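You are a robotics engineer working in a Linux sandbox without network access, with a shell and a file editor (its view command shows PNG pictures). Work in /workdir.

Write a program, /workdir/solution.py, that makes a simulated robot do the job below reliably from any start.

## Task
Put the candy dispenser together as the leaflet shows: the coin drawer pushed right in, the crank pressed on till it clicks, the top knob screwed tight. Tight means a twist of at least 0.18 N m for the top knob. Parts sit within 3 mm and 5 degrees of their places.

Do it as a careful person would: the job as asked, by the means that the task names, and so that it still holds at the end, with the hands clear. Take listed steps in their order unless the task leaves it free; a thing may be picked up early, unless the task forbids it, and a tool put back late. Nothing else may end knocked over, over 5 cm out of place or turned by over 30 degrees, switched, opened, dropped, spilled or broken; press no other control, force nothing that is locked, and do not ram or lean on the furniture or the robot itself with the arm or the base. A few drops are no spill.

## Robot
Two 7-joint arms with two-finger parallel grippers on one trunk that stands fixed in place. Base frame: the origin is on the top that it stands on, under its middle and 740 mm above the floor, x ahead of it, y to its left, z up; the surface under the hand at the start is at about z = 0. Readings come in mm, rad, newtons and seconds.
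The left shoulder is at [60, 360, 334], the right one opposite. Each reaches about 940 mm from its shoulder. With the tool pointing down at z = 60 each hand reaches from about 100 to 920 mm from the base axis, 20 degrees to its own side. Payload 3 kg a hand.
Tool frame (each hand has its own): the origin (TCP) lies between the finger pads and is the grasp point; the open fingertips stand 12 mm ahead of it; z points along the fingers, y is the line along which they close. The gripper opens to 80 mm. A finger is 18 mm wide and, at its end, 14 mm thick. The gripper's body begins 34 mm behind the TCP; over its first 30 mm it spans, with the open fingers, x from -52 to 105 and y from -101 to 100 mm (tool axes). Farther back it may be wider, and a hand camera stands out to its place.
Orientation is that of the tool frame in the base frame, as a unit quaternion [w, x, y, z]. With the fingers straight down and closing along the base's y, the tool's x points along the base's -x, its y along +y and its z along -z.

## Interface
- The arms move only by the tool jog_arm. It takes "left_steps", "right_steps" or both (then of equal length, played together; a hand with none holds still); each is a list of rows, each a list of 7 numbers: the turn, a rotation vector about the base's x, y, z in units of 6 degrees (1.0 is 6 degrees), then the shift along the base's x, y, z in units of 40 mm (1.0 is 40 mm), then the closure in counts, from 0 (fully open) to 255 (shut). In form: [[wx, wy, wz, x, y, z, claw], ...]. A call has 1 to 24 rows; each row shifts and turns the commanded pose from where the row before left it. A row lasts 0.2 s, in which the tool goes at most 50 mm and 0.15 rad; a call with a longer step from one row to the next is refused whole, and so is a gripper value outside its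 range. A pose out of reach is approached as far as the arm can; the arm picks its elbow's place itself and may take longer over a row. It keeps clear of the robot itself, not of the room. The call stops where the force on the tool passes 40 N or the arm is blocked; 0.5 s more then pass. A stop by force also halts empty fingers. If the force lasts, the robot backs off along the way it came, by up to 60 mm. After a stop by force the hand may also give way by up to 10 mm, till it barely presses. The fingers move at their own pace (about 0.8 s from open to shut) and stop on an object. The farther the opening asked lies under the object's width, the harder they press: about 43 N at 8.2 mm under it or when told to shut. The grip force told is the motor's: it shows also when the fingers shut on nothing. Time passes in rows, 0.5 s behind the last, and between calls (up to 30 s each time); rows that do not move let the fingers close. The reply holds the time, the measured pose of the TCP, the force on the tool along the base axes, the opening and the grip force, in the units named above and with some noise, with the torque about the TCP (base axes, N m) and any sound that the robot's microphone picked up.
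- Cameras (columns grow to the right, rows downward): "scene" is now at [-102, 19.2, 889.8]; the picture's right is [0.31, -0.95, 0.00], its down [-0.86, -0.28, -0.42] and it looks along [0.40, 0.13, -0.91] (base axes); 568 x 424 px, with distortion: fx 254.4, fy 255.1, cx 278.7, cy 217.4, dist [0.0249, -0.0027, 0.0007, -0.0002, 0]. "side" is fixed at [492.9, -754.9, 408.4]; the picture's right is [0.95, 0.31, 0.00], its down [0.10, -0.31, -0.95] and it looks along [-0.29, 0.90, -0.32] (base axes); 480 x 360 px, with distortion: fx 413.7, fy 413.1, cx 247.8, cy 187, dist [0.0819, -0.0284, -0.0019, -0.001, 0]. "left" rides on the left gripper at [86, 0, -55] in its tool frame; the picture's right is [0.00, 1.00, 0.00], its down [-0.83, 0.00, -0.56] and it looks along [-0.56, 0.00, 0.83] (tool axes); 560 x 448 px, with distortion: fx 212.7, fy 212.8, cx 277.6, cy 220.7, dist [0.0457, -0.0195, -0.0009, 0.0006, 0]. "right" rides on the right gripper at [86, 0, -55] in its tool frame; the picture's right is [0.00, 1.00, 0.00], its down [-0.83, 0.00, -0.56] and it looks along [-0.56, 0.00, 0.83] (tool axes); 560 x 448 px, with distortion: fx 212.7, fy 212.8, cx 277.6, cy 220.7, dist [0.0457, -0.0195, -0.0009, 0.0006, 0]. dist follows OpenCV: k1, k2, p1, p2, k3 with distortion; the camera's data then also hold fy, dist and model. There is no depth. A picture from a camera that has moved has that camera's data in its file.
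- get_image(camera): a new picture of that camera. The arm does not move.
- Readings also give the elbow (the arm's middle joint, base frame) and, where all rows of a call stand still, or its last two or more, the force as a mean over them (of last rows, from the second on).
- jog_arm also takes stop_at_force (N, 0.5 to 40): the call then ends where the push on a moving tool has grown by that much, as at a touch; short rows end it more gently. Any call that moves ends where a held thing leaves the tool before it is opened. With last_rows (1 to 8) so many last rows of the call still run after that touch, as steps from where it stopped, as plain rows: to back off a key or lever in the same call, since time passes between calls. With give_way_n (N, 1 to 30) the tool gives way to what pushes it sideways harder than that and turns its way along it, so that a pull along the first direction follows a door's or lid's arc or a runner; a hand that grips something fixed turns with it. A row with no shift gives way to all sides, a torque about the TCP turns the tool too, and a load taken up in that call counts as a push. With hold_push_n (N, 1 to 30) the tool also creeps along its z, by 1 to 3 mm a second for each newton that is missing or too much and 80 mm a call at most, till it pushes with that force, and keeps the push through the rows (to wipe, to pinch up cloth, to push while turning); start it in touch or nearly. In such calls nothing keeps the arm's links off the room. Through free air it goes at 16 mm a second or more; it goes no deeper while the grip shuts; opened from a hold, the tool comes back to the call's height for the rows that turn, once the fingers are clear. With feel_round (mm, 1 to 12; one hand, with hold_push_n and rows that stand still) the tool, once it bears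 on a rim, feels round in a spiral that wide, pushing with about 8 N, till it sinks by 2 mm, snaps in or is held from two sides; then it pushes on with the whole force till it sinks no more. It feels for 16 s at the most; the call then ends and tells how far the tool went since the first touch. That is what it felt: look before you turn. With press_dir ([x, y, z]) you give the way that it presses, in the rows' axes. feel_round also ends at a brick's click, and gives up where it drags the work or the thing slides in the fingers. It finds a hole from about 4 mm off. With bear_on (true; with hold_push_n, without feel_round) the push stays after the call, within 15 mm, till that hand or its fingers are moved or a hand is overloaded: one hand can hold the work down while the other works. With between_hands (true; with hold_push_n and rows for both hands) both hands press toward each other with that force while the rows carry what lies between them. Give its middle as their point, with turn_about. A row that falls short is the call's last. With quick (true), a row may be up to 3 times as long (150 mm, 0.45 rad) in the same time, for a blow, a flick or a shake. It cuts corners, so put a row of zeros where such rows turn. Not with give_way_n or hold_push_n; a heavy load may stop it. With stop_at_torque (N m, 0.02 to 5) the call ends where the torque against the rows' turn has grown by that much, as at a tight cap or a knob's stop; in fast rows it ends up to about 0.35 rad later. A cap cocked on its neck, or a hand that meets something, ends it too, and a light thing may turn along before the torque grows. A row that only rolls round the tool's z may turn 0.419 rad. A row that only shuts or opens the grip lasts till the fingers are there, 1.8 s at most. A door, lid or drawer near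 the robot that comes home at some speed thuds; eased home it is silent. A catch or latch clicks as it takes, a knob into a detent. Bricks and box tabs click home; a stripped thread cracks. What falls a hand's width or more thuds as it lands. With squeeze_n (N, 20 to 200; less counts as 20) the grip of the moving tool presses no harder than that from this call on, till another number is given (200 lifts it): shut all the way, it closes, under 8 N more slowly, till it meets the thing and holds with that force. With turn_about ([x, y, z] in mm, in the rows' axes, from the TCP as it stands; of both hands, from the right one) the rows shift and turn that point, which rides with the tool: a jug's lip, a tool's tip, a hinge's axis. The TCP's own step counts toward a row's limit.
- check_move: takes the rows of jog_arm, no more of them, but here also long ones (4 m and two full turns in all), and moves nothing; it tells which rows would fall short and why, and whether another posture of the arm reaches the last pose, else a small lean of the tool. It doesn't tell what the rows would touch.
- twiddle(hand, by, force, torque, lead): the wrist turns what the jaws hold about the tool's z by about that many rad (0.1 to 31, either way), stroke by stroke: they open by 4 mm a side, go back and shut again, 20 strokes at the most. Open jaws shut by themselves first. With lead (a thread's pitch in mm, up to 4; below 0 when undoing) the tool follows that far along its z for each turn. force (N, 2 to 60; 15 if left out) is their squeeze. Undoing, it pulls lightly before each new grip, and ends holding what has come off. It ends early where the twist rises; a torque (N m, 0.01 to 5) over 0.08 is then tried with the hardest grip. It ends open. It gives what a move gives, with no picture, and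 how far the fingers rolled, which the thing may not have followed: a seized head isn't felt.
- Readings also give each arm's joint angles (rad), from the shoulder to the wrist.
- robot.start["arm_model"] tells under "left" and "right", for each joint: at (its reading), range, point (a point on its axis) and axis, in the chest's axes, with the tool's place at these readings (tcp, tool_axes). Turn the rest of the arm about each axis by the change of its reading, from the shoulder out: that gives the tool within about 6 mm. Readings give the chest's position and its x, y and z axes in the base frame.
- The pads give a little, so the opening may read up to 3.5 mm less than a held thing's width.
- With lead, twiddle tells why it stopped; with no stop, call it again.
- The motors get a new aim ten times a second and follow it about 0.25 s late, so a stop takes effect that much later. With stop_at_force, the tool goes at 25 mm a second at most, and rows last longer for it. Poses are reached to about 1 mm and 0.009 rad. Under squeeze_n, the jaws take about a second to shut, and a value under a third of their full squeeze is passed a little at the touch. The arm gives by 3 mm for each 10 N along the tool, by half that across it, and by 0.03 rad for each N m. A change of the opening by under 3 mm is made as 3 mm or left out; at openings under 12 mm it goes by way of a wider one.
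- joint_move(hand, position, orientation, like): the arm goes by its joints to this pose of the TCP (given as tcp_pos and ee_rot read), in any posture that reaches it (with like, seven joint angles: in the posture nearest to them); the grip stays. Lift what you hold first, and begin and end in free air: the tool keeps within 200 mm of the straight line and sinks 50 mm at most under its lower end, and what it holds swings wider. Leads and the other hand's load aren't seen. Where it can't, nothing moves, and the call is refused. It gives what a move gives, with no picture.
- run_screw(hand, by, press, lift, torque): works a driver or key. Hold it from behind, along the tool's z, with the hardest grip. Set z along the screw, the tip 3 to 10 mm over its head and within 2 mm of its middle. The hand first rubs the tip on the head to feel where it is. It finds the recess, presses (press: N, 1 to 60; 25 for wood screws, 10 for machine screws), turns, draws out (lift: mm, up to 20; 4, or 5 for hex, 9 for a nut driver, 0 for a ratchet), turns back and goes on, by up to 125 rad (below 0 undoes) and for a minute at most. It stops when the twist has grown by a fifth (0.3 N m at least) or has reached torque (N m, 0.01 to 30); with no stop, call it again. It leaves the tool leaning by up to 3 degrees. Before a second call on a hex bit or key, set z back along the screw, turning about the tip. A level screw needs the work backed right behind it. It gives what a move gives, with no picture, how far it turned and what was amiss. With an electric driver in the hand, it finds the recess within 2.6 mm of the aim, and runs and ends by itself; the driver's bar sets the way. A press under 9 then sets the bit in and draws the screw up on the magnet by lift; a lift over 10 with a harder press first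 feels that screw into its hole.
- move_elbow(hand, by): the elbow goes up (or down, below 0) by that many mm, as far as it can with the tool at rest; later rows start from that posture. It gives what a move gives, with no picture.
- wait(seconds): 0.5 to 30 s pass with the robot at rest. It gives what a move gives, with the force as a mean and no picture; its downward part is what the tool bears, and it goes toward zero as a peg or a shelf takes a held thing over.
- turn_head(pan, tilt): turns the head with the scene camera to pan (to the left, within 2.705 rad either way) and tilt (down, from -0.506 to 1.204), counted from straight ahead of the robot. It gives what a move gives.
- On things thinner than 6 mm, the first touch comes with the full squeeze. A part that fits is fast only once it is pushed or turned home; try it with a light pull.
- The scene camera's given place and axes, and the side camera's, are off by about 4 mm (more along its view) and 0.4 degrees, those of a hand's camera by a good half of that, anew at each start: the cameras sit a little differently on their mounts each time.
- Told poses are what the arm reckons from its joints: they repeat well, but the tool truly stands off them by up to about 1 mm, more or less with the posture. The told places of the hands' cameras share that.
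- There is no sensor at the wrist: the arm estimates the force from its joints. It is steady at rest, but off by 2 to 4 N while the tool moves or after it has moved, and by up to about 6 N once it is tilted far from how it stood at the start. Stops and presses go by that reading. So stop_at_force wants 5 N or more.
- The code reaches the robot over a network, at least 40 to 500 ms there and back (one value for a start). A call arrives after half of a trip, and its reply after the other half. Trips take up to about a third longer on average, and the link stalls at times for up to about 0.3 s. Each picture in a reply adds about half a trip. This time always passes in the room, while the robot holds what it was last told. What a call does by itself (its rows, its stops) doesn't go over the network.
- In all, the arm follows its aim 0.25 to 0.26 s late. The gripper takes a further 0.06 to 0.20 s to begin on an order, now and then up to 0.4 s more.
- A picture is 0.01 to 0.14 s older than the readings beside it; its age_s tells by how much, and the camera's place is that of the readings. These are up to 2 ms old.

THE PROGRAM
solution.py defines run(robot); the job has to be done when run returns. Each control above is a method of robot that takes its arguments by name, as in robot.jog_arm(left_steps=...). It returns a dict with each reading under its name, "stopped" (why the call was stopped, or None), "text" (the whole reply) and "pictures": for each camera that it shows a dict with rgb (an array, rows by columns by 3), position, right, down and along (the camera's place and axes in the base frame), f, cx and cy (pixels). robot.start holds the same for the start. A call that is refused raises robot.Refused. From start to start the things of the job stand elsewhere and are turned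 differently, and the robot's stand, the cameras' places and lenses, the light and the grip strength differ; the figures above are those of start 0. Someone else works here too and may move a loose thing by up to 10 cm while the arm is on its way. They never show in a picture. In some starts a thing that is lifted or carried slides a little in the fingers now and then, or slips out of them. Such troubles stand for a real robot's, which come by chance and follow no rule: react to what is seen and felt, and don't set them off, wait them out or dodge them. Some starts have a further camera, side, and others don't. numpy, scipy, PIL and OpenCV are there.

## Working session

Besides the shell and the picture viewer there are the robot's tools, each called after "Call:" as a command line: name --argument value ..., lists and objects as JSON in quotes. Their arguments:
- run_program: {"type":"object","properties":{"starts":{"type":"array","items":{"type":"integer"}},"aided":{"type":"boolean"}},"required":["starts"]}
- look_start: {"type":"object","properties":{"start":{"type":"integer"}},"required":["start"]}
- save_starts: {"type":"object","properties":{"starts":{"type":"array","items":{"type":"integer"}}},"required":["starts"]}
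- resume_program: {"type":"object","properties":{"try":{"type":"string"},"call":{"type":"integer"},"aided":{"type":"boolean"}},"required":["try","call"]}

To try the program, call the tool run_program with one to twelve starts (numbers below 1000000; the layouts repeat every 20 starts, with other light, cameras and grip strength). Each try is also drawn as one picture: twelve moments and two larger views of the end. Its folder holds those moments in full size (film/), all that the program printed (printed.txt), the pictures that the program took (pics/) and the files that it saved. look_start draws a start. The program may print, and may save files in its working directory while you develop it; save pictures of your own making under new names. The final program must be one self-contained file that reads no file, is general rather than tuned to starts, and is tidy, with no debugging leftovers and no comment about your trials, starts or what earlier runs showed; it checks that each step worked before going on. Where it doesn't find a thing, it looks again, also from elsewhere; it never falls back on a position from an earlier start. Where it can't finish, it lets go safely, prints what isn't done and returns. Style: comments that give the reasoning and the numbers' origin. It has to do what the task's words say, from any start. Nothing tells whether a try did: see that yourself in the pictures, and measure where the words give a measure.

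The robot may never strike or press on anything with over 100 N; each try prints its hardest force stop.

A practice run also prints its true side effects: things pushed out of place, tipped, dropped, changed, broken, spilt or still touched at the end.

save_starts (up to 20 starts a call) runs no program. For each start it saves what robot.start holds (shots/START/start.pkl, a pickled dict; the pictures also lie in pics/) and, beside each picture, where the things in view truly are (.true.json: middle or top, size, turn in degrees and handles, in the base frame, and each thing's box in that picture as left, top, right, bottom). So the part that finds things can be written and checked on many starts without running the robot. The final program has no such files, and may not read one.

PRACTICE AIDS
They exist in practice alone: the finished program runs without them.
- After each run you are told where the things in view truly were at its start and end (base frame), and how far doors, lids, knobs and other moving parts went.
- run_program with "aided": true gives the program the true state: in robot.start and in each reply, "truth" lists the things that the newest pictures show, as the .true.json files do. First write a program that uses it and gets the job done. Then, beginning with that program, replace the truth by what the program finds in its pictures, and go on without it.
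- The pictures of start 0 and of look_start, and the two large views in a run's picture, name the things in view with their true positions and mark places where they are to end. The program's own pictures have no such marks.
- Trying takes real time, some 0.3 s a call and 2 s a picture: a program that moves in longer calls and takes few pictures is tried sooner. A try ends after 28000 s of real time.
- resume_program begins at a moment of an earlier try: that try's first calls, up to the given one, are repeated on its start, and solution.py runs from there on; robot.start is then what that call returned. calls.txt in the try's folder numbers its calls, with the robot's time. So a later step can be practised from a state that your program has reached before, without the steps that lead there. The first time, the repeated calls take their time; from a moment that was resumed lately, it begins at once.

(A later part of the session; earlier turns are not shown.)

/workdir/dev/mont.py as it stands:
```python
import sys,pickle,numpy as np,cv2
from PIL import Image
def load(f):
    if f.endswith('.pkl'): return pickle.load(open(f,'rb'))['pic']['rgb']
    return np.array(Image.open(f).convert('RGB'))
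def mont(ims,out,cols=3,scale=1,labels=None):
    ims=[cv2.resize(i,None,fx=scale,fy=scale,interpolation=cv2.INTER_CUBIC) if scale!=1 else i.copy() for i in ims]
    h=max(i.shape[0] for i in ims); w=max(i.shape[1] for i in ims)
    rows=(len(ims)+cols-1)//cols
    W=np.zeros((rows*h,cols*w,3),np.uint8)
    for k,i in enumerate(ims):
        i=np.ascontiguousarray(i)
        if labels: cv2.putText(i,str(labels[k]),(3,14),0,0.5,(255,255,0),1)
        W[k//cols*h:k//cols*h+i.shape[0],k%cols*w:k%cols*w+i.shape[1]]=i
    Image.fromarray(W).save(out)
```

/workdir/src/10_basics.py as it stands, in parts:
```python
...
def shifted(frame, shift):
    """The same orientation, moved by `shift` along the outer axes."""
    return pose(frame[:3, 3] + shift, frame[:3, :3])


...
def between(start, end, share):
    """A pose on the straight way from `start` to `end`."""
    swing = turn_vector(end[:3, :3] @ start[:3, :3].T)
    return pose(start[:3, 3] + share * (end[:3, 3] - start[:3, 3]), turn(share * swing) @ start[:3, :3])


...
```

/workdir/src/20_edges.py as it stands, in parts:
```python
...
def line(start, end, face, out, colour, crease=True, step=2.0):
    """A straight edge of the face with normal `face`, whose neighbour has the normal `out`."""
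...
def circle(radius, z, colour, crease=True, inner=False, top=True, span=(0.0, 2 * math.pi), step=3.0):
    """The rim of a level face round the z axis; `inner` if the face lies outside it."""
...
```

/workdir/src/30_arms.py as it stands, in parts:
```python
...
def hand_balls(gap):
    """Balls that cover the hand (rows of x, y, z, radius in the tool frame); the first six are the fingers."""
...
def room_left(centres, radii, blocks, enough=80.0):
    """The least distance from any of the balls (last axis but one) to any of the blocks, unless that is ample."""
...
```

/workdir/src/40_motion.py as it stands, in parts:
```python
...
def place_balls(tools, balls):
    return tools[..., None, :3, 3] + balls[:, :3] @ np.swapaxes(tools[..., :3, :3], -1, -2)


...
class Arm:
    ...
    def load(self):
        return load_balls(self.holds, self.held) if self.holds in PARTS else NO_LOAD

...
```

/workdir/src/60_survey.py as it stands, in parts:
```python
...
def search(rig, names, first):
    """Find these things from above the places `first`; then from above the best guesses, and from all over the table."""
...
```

```bash
cd /workdir
cat > /tmp/a.py <<'E'
exec(open('/workdir/dev/vis.py').read())
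import re,collections
from scipy.optimize import least_squares
out,fixed=pickle.load(open('/workdir/runs/032_start103/probe.pkl','rb'))
cnt=collections.Counter(); D=[]
for name,s,e,t,gap,c in out:
    m=re.search(r"short: row 4 \(row 4: ([^;]*); short by ([\d.]+)",t)
    cnt[(m.group(1) if m else t[:40] if 'every' in t else 'early '+re.search(r'\(row (\d: [^;]*)',t).group(1))]+=1
    if m and 'meet' in m.group(1):
        p=between(e,s,float(m.group(2))/70); own=(c[1]>0)==(name=='left')
        D.append((shifted(p,-c),gap,own,'body' in m.group(1),float(m.group(2)),'another posture' in t))
print(cnt)
pickle.dump(D,open('/tmp/D.pkl','wb'))
for own in (0,1):
  for body in (0,1):
    R=[d for d in D if d[2]==own and d[3]==body]
    rr=[];ks=[]
    for p,gap,*_ in R:
        hb=hand_balls(gap); C=place_balls(shifted(p,[60,360,0]),hb)
        r=np.array([room_left(C[k:k+1],hb[k:k+1,3],fixed[7:]) for k in range(len(hb))]); rr.append(r.min()); ks.append(int(r.argmin()))
    if R: print(own,body,len(R),np.percentile(rr,[0,5,25,50,75,95,100]),sum(d[5] for d in R))
    for k in sorted(set(ks)): print('    ',k,hand_balls(50)[k],ks.count(k),np.percentile([r for r,j in zip(rr,ks) if j==k],[0,25,50,75,100]).round())
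E
python3 /tmp/a.py; grep -n "" runs/031_start118/full.txt | tail -10 | cut -c1-200 | head -5; grep -A3 -h "bear_on" runs/028_start116/full.txt runs/031_start104/full.txt >/dev/null; for r in 028_start116 031_start104 031_start119; do grep -A14 bear_on runs/$r/full.txt | grep "claw 115\|bear" | head -3| cut -c1-200; done
```

```text
Counter({"the arm would meet the robot's body": 738, 'joint 4, 7 at its end (1 is at the shoulder)': 22, 'joint 4 at its end (1 is at the shoulder)': 16, 'the arm would meet the other arm': 15, 'early 3: joint 4 at its end (1 is at the shoulder)': 3, 'every row is in reach': 2, "early 1: the arm would meet the robot's body": 2, "early 3: the arm would meet the robot's body": 1, 'early 3: joint 4, 7 at its end (1 is at the shoulder)': 1})
0 0 15 [ 5.23  5.82 26.17 33.04 40.78 43.93 44.52] 0
     0 [  0. -32.   2.  10.] 2 [28. 31. 34. 37. 41.]
     1 [ 0. 32.  2. 10.] 4 [29. 32. 36. 40. 44.]
     13 [  0. -70. -80.  33.] 1 [45. 45. 45. 45. 45.]
     18 [-40.  -8. -56.  17.] 2 [41. 41. 42. 42. 43.]
     21 [ 90.  -9. -64.  21.] 1 [12. 12. 12. 12. 12.]
     22 [ 90.   9. -64.  21.] 1 [5. 5. 5. 5. 5.]
     26 [ -58.    0. -142.   34.] 4 [ 6. 20. 28. 33. 34.]
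0 1 268 [ 5.49 18.7  31.81 37.09 38.96 43.38 53.71] 0
     0 [  0. -32.   2.  10.] 28 [23. 34. 37. 39. 43.]
     1 [ 0. 32.  2. 10.] 33 [17. 31. 38. 39. 41.]
     6 [  0. -84. -52.  24.] 24 [29. 32. 35. 37. 40.]
     12 [  0.  84. -52.  24.] 14 [22. 31. 33. 36. 43.]
     13 [  0. -70. -80.  33.] 6 [39. 41. 43. 46. 53.]
     17 [  0.  70. -80.  33.] 11 [33. 37. 38. 43. 45.]
     18 [-40.  -8. -56.  17.] 14 [37. 38. 39. 42. 46.]
     19 [-40.   8. -56.  17.] 9 [36. 37. 39. 40. 44.]
     21 [ 90.  -9. -64.  21.] 35 [11. 35. 38. 39. 40.]
     22 [ 90.   9. -64.  21.] 43 [11. 37. 38. 39. 40.]
     25 [  58.    0. -142.   34.] 5 [18. 21. 23. 24. 24.]
     26 [ -58.    0. -142.   34.] 46 [ 5. 19. 30. 36. 54.]
1 1 470 [-7.53  5.68 25.51 31.57 36.78 39.78 57.78] 0
     0 [  0. -32.   2.  10.] 77 [-4. 19. 28. 34. 41.]
     1 [ 0. 32.  2. 10.] 67 [-8. 20. 28. 33. 41.]
     6 [  0. -84. -52.  24.] 49 [-3. 21. 27. 32. 39.]
     12 [  0.  84. -52.  24.] 59 [-7. 23. 28. 34. 38.]
     17 [  0.  70. -80.  33.] 1 [5. 5. 5. 5. 5.]
     21 [ 90.  -9. -64.  21.] 105 [ 6. 30. 35. 39. 58.]
     22 [ 90.   9. -64.  21.] 112 [22. 30. 36. 39. 57.]
138:370.1 v25 joint_move left   | pos [481.5, 380.4, 451.3] F [-2.1, -1.2, 0.2] M [0.36, -0.17, 0.2] gap 43.7 | 
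139:373.0 v25 joint_move left   | pos [290.0, 640.0, 470.1] F [-0.6, -1.2, 0.2] M [0.13, -0.15, 0.22] gap 43.7 | 
140:377.7 v25 jog_arm right 12 rows d=[ -9.7  20.3 259.4] claw 53  | pos [312.5, 114.9, 242.8] F [1.0, 1.4, -0.7] M [-0.02, -0.11, -0.16] gap 63.3 | 
141:381.3 v25 jog_arm right 18 rows d=[-3.6  6.3 96.9] claw 53  | pos [312.0, 114.2, 242.9] F [1.1, 1.6, -0.9] M [-0.07, 0.12, -0.08] gap 63.3 | 
142:384.8 v25 jog_arm right 18 rows d=[-3.1  7.  96.8] claw 53  | pos [311.8, 114.3, 240.5] F [1.9, 0.0, -0.4] M [0.01, 0.13, -0.07] gap 63.3 | 
317.5 v25 jog_arm right 8 rows d=[0. 0. 0.] claw 255 {'hold_push_n': 25.0, 'press_dir': [0.0, 0.0, -1.0], 'bear_on': True} | pos [406.6, 65.4, 245.5] F [-2.9, -7.9, 22.8] M [-0.07, -0.11, 0.31] gap 5.
333.4 v26 jog_arm right 1 rows d=[0. 0. 0.] claw 115  | pos [406.6, 64.5, 234.7] F [0.5, -2.1, -1.1] M [0.19, 0.05, 0.43] gap 43.9 | 
335.9 v26 jog_arm right 10 rows d=[-24.8   0.5  97.2] claw 115  | pos [381.5, 65.6, 331.6] F [0.0, -0.2, -2.7] M [0.04, 0.03, 0.14] gap 43.9 | 
364.1 v27 jog_arm left 8 rows d=[0. 0. 0.] claw 255 {'hold_push_n': 25.0, 'press_dir': [0.0, 0.0, -1.0], 'bear_on': True} | pos [155.7, -147.6, 245.7] F [4.9, 9.3, 26.8] M [0.16, -0.01, -0.05] gap 6.0
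381.1 v28 jog_arm left 1 rows d=[0. 0. 0.] claw 115  | pos [155.7, -148.3, 233.5] F [0.2, 2.1, -1.8] M [-0.11, -0.12, -0.12] gap 44.0 | 
383.6 v28 jog_arm left 9 rows d=[-26.1  15.8  98.3] claw 115  | pos [128.5, -131.8, 332.2] F [-2.1, 0.9, -2.7] M [0.08, -0.36, -0.18] gap 44.0 | 
366.4 v26 jog_arm right 8 rows d=[0. 0. 0.] claw 255 {'hold_push_n': 25.0, 'press_dir': [0.0, 0.0, -1.0], 'bear_on': True} | pos [176.2, 135.6, 237.3] F [0.5, -3.1, 19.1] M [0.16, -0.15, -0.15] gap 6.
389.9 v27 jog_arm right 1 rows d=[0. 0. 0.] claw 115  | pos [175.9, 134.8, 217.8] F [-4.1, -1.9, -1.0] M [0.28, -0.25, 0.06] gap 44.0 | 
392.5 v27 jog_arm right 10 rows d=[-20.9 -12.6 114.1] claw 115  | pos [156.1, 122.0, 331.2] F [-1.3, -1.0, -3.0] M [0.32, -0.21, -0.15] gap 44.0 | 
```

```bash
cd /workdir && cat > /tmp/b.py <<'E'
exec(open('/workdir/dev/vis.py').read())
from scipy.optimize import least_squares
D=[d for d in pickle.load(open('/tmp/D.pkl','rb')) if d[3]]
Cs=np.array([place_balls(p,hand_balls(g)) for p,g,*_ in D]); R0=hand_balls(50)[:,3]; own=np.array([d[2] for d in D])
grp=np.array([0,0,1,1,2,2]+[3,4,4,4,4,4,3]+[5,6,6,6,5]+[7,7,8,9,9,10,11,12,13])
def room(x,C=Cs):
    # stack of levels: centre x, radius; interpolated cone
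    R=R0+x[:14][grp]
    S=x[14:].reshape(-1,3)
    d=np.sqrt((C[:,:,None,0]-S[:,0])**2+C[:,:,None,1]**2+(C[:,:,None,2]-S[:,1])**2)-S[:,2]-R[:,None]
    return d.min((1,2)),d.reshape(len(C),-1).argmin(1)
best=None
for S in ([[0,30,110],[0,110,100],[0,220,85]],[[0,40,110],[-60,40,110],[0,130,100],[0,250,85]],[[0,70,110],[0,220,85]]):
    x0=np.r_[np.zeros(14),np.ravel(S)].astype(float)
    r=least_squares(lambda x:np.r_[room(x)[0],0.15*x[:14]],x0,loss='cauchy',f_scale=3.)
    e,k=room(r.x); print(r.x[:14].round(),r.x[14:].reshape(-1,3).round(),np.percentile(e,[1,5,25,50,75,95,99]).round(1),np.bincount(k%len(S)),np.bincount(grp[k//len(S)]))
    for o in (0,1): print('  own',o,np.percentile(e[own==o],[1,5,25,50,75,95,99]).round(1))
E
python3 /tmp/b.py
```

```text
[  9.  -0.   0.   1.   0.   4.   0.   5.  -9.  -2.  -0.  14. -18. -27.] [[ -0.  66. 100.]
 [ -0. 112. 101.]
 [ -0. 220.  84.]] [-15.1 -11.8  -3.5  -0.1   1.7   4.6  14.7] [280 458] [147   0   0 119   0  33   0  66   0 351   0  20   2]
  own 0 [-9.5 -3.2 -0.6  0.8  2.   8.1 17.3]
  own 1 [-15.3 -12.6  -6.7  -1.4   1.4   4.   10.5]
[  5.  11.  -0.  -2.   2.   0.  -0.   1. -23.  -6.  -0.  10. -54. -30.] [[  -1.   77.  105.]
 [ -52.  -29. -228.]
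 [   0.  113.  104.]
 [   0.  250.   85.]] [-14.9 -11.5  -3.5  -0.2   1.8   4.7  14.9] [303   0 435] [ 67  76   0 107   0  36   0  66   0 366   0  20]
  own 0 [-9.4 -3.7 -0.7  0.8  2.2  7.4 17.7]
  own 1 [-15.  -12.2  -6.6  -1.4   1.5   3.9  10.3]
[ 13.  -0.   0.   2.  14.   4.  -0.   3. -15.  -0.   0.  18. -17. -18.] [[  0.  97. 102.]
 [ 14. 292. 122.]] [-14.8 -11.1  -3.4  -0.1   2.1   6.8  11.9] [734   4] [113   0   0 110  32  37   0  56   0 366   0  21   0   3]
  own 0 [-9.5 -4.6 -1.2  0.7  2.6  8.8 13.7]
  own 1 [-15.9 -11.8  -6.1  -1.1   1.9   5.4  10.8]
```

```bash
cd /workdir && cat >> /tmp/b.py <<'E'
x0=np.r_[np.zeros(14),[0,70,100,0,112,100,0,220,84]].astype(float)
r=least_squares(lambda x:np.r_[room(x)[0],0.15*x[:14]],x0,loss='cauchy',f_scale=2.); e,k=room(r.x); b=k//3
P=Cs[np.arange(len(Cs)),b]; ang=np.degrees(np.arctan2(P[:,1],P[:,0]))
im=np.full((900,1500,3),255,np.uint8)
COL={0:(255,0,0),3:(0,160,0),5:(0,160,0),7:(200,150,0),9:(0,0,255)}
for j,(xs,lo,hi) in enumerate(((ang,-180,180),(P[:,2],0,200),(np.array([d[4] for d in D]),0,70))):
  for o in (0,1):
    for v in range(-20,21,10): cv2.line(im,(j*500,o*450+225-v*9),(j*500+480,o*450+225-v*9),(220,220,220))
    for i in np.flatnonzero(own==o): cv2.circle(im,(int(j*500+(xs[i]-lo)/(hi-lo)*480),int(o*450+225-e[i]*9)),3,COL.get(grp[b[i]],(0,0,0)),-1)
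cv2.imwrite('/tmp/a.png',im[...,::-1])
E
python3 /tmp/b.py >/dev/null
```

```text
(no output)
```

View /tmp/a.png

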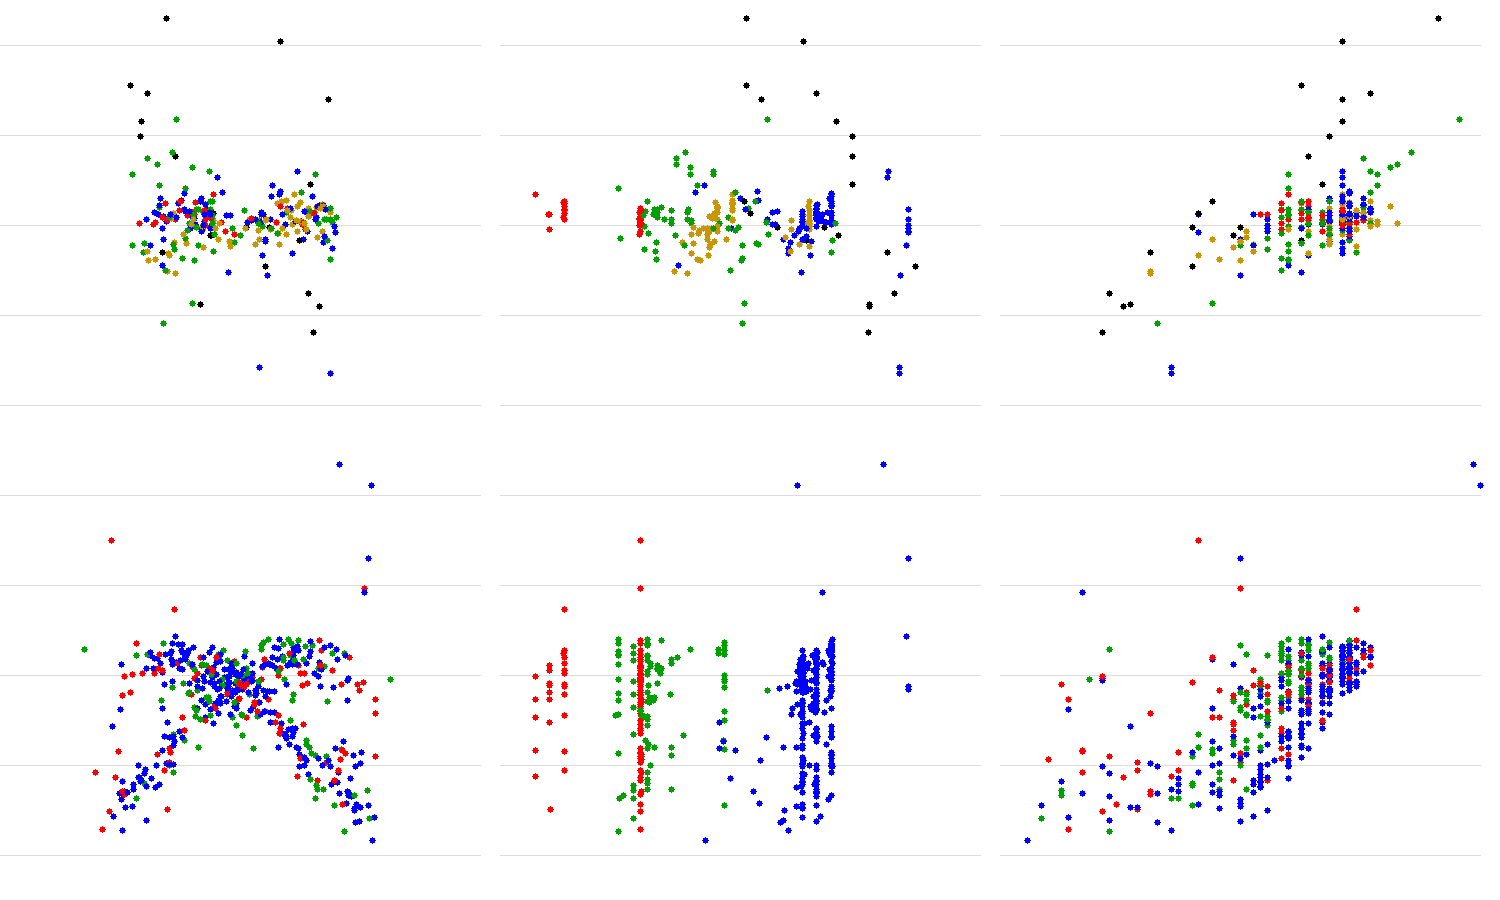

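```bash
cd /workdir && wc -l src/*.py && cat src/10_basics.py src/30_arms.py
```

```text
   102 src/10_basics.py
   364 src/20_edges.py
   163 src/25_shapes.py
   193 src/27_finding.py
   155 src/30_arms.py
   354 src/40_motion.py
   101 src/50_rig.py
   152 src/60_survey.py
   131 src/70_grips.py
   109 src/75_plans.py
   111 src/77_station.py
   167 src/80_steps.py
   133 src/85_front.py
    89 src/87_stack.py
    63 src/90_run.py
  2387 total
import copy
import itertools
import math

import cv2
import numpy as np
from scipy.spatial.transform import Rotation

# Lengths are in mm, angles in rad, forces in N. A pose is a 4 x 4 matrix.

DEG = math.pi / 180
UP = np.array([0.0, 0.0, 1.0])
HANDS = ("left", "right")


class Trouble(Exception):
    """A step did not work. The caller tries again, or gives up safely."""


def turn(vector):
    return Rotation.from_rotvec(vector).as_matrix()


def turn_vector(matrix):
    return Rotation.from_matrix(matrix).as_rotvec()


def spin(angle):
    """The turn about z."""
    return turn([0.0, 0.0, angle])


def pose(position=(0.0, 0.0, 0.0), rotation=None):
    result = np.eye(4)
    result[:3, 3] = position
    if rotation is not None:
        result[:3, :3] = rotation
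    return result


def inverse(frame):
    return pose(-frame[:3, :3].T @ frame[:3, 3], frame[:3, :3].T)


def carry(frame, points):
    """Points given in `frame`, expressed in the frame that `frame` is given in."""
    return np.asarray(points, float) @ frame[:3, :3].T + frame[:3, 3]


def shifted(frame, shift):
    """The same orientation, moved by `shift` along the outer axes."""
    return pose(frame[:3, 3] + shift, frame[:3, :3])


def nudged(frame, change):
    """Moved by change[:3] and turned by change[3:], both along its own axes."""
    return frame @ pose(change[:3], turn(change[3:]))


def between(start, end, share):
    """A pose on the straight way from `start` to `end`."""
    swing = turn_vector(end[:3, :3] @ start[:3, :3].T)
    return pose(start[:3, 3] + share * (end[:3, 3] - start[:3, 3]), turn(share * swing) @ start[:3, :3])


def apart(first, second):
    """The distance and the angle between two poses."""
    return (float(np.linalg.norm(first[:3, 3] - second[:3, 3])),
            float(np.linalg.norm(turn_vector(first[:3, :3].T @ second[:3, :3]))))


def unit(vectors):
    vectors = np.asarray(vectors, float)
    return vectors / np.maximum(np.linalg.norm(vectors, axis=-1, keepdims=True), 1e-9)


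def level(angle):
    """The level unit vector with that bearing."""
    return np.array([math.cos(angle), math.sin(angle), 0.0])


def bearing(vector):
    return math.atan2(vector[1], vector[0])


def wrap(angle, period=2 * math.pi):
    return (angle + period / 2) % period - period / 2


def tilt_of(frame):
    """How far the frame's z leans from upright."""
    return math.acos(max(-1.0, min(1.0, frame[2, 2])))


def tool_pose(position, heading, lean=0.0):
    """A tool pose with the camera's side towards `heading` and the jaws closing level.

    With lean 0 the fingers point down. A positive lean swings them towards the
    camera's side, which raises the camera till it looks down on them from above;
    a negative one lowers the camera till it looks at them from behind.
    """
    return pose(position, spin(heading) @ turn([0.0, -lean, 0.0]) @ np.diag([1.0, -1.0, -1.0]))


# ---------------------------------------------------------------------------
# The arms' geometry and the room that they have
# ---------------------------------------------------------------------------

class Chain:
    """An arm's joints. Every method takes many postures at once."""

    # Balls that cover the links, measured in pictures of the arm: the joint at whose
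    # point they are anchored, their offsets along the axes of two joints, their radius.
    LINKS = (
        [(1, 1, side, 2, 0, 60) for side in (-72, 0, 72)]                  # shoulder
        + [(1, 2, out, 2, 0, 60) for out in (100, 190, 280)]               # upper arm
        + [(3, 3, side, 2, 0, 60) for side in (-55, 55)]                   # elbow
        + [(5, 4, -back, 5, 0, 60) for back in (380, 300, 220)]            # forearm
        + [(5, 4, -back, 5, side, size) for back, size in ((140, 42), (70, 46), (0, 54)) for side in (-72, 0, 72)]
        + [(6, 6, -back, 5, 0, 52) for back in (75, 120)])                 # wrist
    SHOULDER, UPPER, WRIST = slice(0, 3), slice(0, 11), slice(17, None)
    SIZES = np.array([link[-1] for link in LINKS], float)

    def __init__(self, start, hand):
        model = start["arm_model"][hand]
        chest = pose(start["chest position"], np.array(start["chest axes"], float).T)
        self.rest = np.array(model["at"], float)
        self.low, self.high = np.array(model["range"], float).T
        self.points = carry(chest, model["point"])
        self.axes = unit(np.array(model["axis"], float) @ chest[:3, :3].T)
        self.tool = chest @ pose(model["tcp"], Rotation.from_matrix(np.array(model["tool_axes"]).T).as_matrix())
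        self.sense = np.sign(self.axes[0, 2])   # the two arms count their rolling joints in opposite senses
        self.cross = np.array([[[0, -z, y], [z, 0, -x], [-y, x, 0]] for x, y, z in self.axes])

    def frames(self, joints):
        """The tool's poses, and a point and the direction of each joint's axis."""
        change = np.atleast_2d(joints) - self.rest
        count = len(change)
        rotation, shift = np.broadcast_to(np.eye(3), (count, 3, 3)), np.zeros((count, 3))
        points, axes = np.empty((count, 7, 3)), np.empty((count, 7, 3))
        for j, cross in enumerate(self.cross):
            points[:, j], axes[:, j] = rotation @ self.points[j] + shift, rotation @ self.axes[j]
            angle = change[:, j, None, None]
            rotation = rotation @ (np.eye(3) + np.sin(angle) * cross + (1 - np.cos(angle)) * (cross @ cross))
            shift = points[:, j] - rotation @ self.points[j]
        tools = np.zeros((count, 4, 4))
        tools[:, :3, :3], tools[:, :3, 3] = rotation @ self.tool[:3, :3], rotation @ self.tool[:3, 3] + shift
        tools[:, 3, 3] = 1.0
        return tools, points, axes

    def solve(self, goals, joints, rounds, ease=0.0):
        """Joints that reach the goals with the least motion, as jog_arm finds them.

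        Also gives what is left of the way and how freely the tool can move there.
        With `ease`, the spare freedom is used to keep the joints off their limits.
        """
        lever = 300.0   # mm that count as much as a radian
        for step in range(rounds + 1):
            tools, points, axes = self.frames(joints)
            swing = goals[..., :3, :3] @ tools[:, :3, :3].transpose(0, 2, 1)
            sine = (swing - swing.transpose(0, 2, 1))[:, [2, 0, 1], [1, 2, 0]] / 2
            angle = np.arctan2(np.linalg.norm(sine, axis=1), (np.trace(swing, axis1=1, axis2=2) - 1) / 2)
            error = np.concatenate([(goals[..., :3, 3] - tools[:, :3, 3]) / lever, angle[:, None] * unit(sine + 1e-8)], 1)
            size = np.linalg.norm(error, axis=1)
            columns = np.concatenate([np.cross(axes, tools[:, None, :3, 3] - points) / lever, axes], 2)
            square = columns.transpose(0, 2, 1) @ columns
            if step == rounds:
                return joints, size, np.sqrt(np.maximum(np.linalg.eigvalsh(square)[:, 0], 0.0))
            share = (2 * joints - self.low - self.high) / (self.high - self.low)
            drift = -ease * share ** 3 * (step < rounds - 4)
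            error = error * np.minimum(1.0, 0.5 / np.maximum(size, 1e-9))[:, None] - (drift[:, None] @ columns)[:, 0]
            move = (columns @ np.linalg.solve(square + 1e-3 * np.eye(6), error[..., None]))[..., 0]
            joints = np.clip(joints + move + drift, self.low, self.high)

    def balls(self, joints):
        _, points, axes = self.frames(joints)
        axes[:, ::2] *= self.sense
        return np.stack([points[:, anchor] + first * axes[:, i] + second * axes[:, j]
                         for anchor, i, first, j, second, _ in self.LINKS], 1)

    def seeds(self, position):
        """Postures to start a search from: the elbow up or to either side, the wrist every way."""
        towards = self.sense * bearing(position - self.points[1])
        return np.clip([[towards + elbow, 0.4, -elbow, 2.0, roll, bend, twist]
                        for elbow in (-0.9, 0.0, 0.9)
                        for roll, bend in ((0.0, 1.0), (1.6, 1.3), (-1.6, 1.3))
                        for twist in (-2.4, 0.8)], self.low, self.high)


def hand_balls(gap):
    """Balls that cover the hand (rows of x, y, z, radius in the tool frame); the first six are the fingers."""
    return np.array(
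        [(0, side * (gap / 2 + y), z, 10) for y, z in ((7, 2), (14, -12), (19, -27)) for side in (-1, 1)]
        + [(0, y, -52, 24) for y in np.linspace(-84, 84, 7)] + [(0, y, -80, 33) for y in np.linspace(-70, 70, 5)]
        + [(-40, -8, -56, 17), (-40, 8, -56, 17), (-38, 0, -84, 22)]      # the plate on its back
        + [(90, -9, -64, 21), (90, 9, -64, 21), (58, 0, -82, 24)]         # the camera on its bracket
        + [(0, 0, -135, 48), (58, 0, -142, 34), (-58, 0, -142, 34)], float)


def block(frame, half=(0.0, 0.0), radius=0.0, top=0.0, middle=(0.0, 0.0)):
    """An upright box with rounded corners that stands on the table: a row for `room_left`."""
    x, y, _ = carry(frame, [*middle, 0.0])
    return x, y, bearing(frame[:3, 0]), *half, radius, top


def room_left(centres, radii, blocks, enough=80.0):
    """The least distance from any of the balls (last axis but one) to any of the blocks, unless that is ample."""
    least = np.full(centres.shape[:-1], 1e3)
    xs, ys, lowest = centres[..., 0].copy(), centres[..., 1].copy(), centres[..., 2] - radii
    for x, y, angle, half_x, half_y, radius, top in blocks:
        reach = enough + np.max(radii) + radius + math.hypot(half_x, half_y)
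        near = np.nonzero((lowest < top + 60.0) & (np.abs(xs - x) < reach) & (np.abs(ys - y) < reach))
        cos, sin, east, north, above = math.cos(angle), math.sin(angle), xs[near] - x, ys[near] - y, centres[..., 2][near] - top
        long, wide = np.abs(cos * east + sin * north) - half_x, np.abs(cos * north - sin * east) - half_y
        beside = np.hypot(np.maximum(long, 0.0), np.maximum(wide, 0.0)) + np.minimum(np.maximum(long, wide), 0.0) - radius
        distance = np.hypot(np.maximum(beside, 0.0), np.maximum(above, 0.0)) + np.minimum(np.maximum(beside, above), 0.0)
        least[near] = np.minimum(least[near], distance)
    return (least - radii).min(-1)


def ball_gap(centres, radii, others, other_radii):
    """The least distance between two sets of balls."""
    square = ((centres ** 2).sum(-1)[..., :, None] + (others ** 2).sum(-1)[..., None, :]
              - 2 * centres @ np.swapaxes(others, -1, -2))
    return (np.sqrt(np.maximum(square, 0.0)) - radii[:, None] - other_radii).min((-1, -2))


def robot_blocks(chains):
    """The camera mast (foot, plate and the pole that leans back) and the arms' feet and columns."""
    origin = pose()
    blocks = [block(origin, radius=60, top=50), block(origin, (100, 35), 2, 112, (-25, 0))]
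    blocks += [block(origin, radius=32, top=z, middle=(25 - 0.21 * z, 0)) for z in (250, 400, 550, 700, 950)]
    for chain in chains:
        foot = pose(chain.points[0])
        blocks += [block(foot, radius=57, top=330), block(foot, (55, 75), 20, 60, (-80, 0))]
        blocks += [block(foot, (30, 0), radius, top, (-30, 0)) for radius, top in ((72, 45), (66, 90), (60, 140))]
    return blocks


def shunned_blocks(chains):
    """What the robot keeps its hands out of round the arms' feet, as check_move tells it."""
    return [row for chain in chains for row in (block(pose(chain.points[0]), (30, 0), 95, 150, (-30, 0)),
                                                block(pose(chain.points[0]), radius=75, top=400))]


def behind_blocks(points, eye, blocks):
    """Which of the points any of the blocks holds or hides from `eye`."""
    hidden = np.zeros(len(points), bool)
    for x, y, angle, half_x, half_y, radius, top in blocks:
        to_block = inverse(pose([x, y, 0.0], spin(angle)))
        local, source = carry(to_block, points), carry(to_block, eye)
        if half_x or half_y:
            corner = np.array([half_x + radius, half_y + radius, top])
            hidden |= behind_box(local, source, -corner, corner)
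        else:
            hidden |= behind_drum(local, source, radius, 0.0, top)
    return hidden
```

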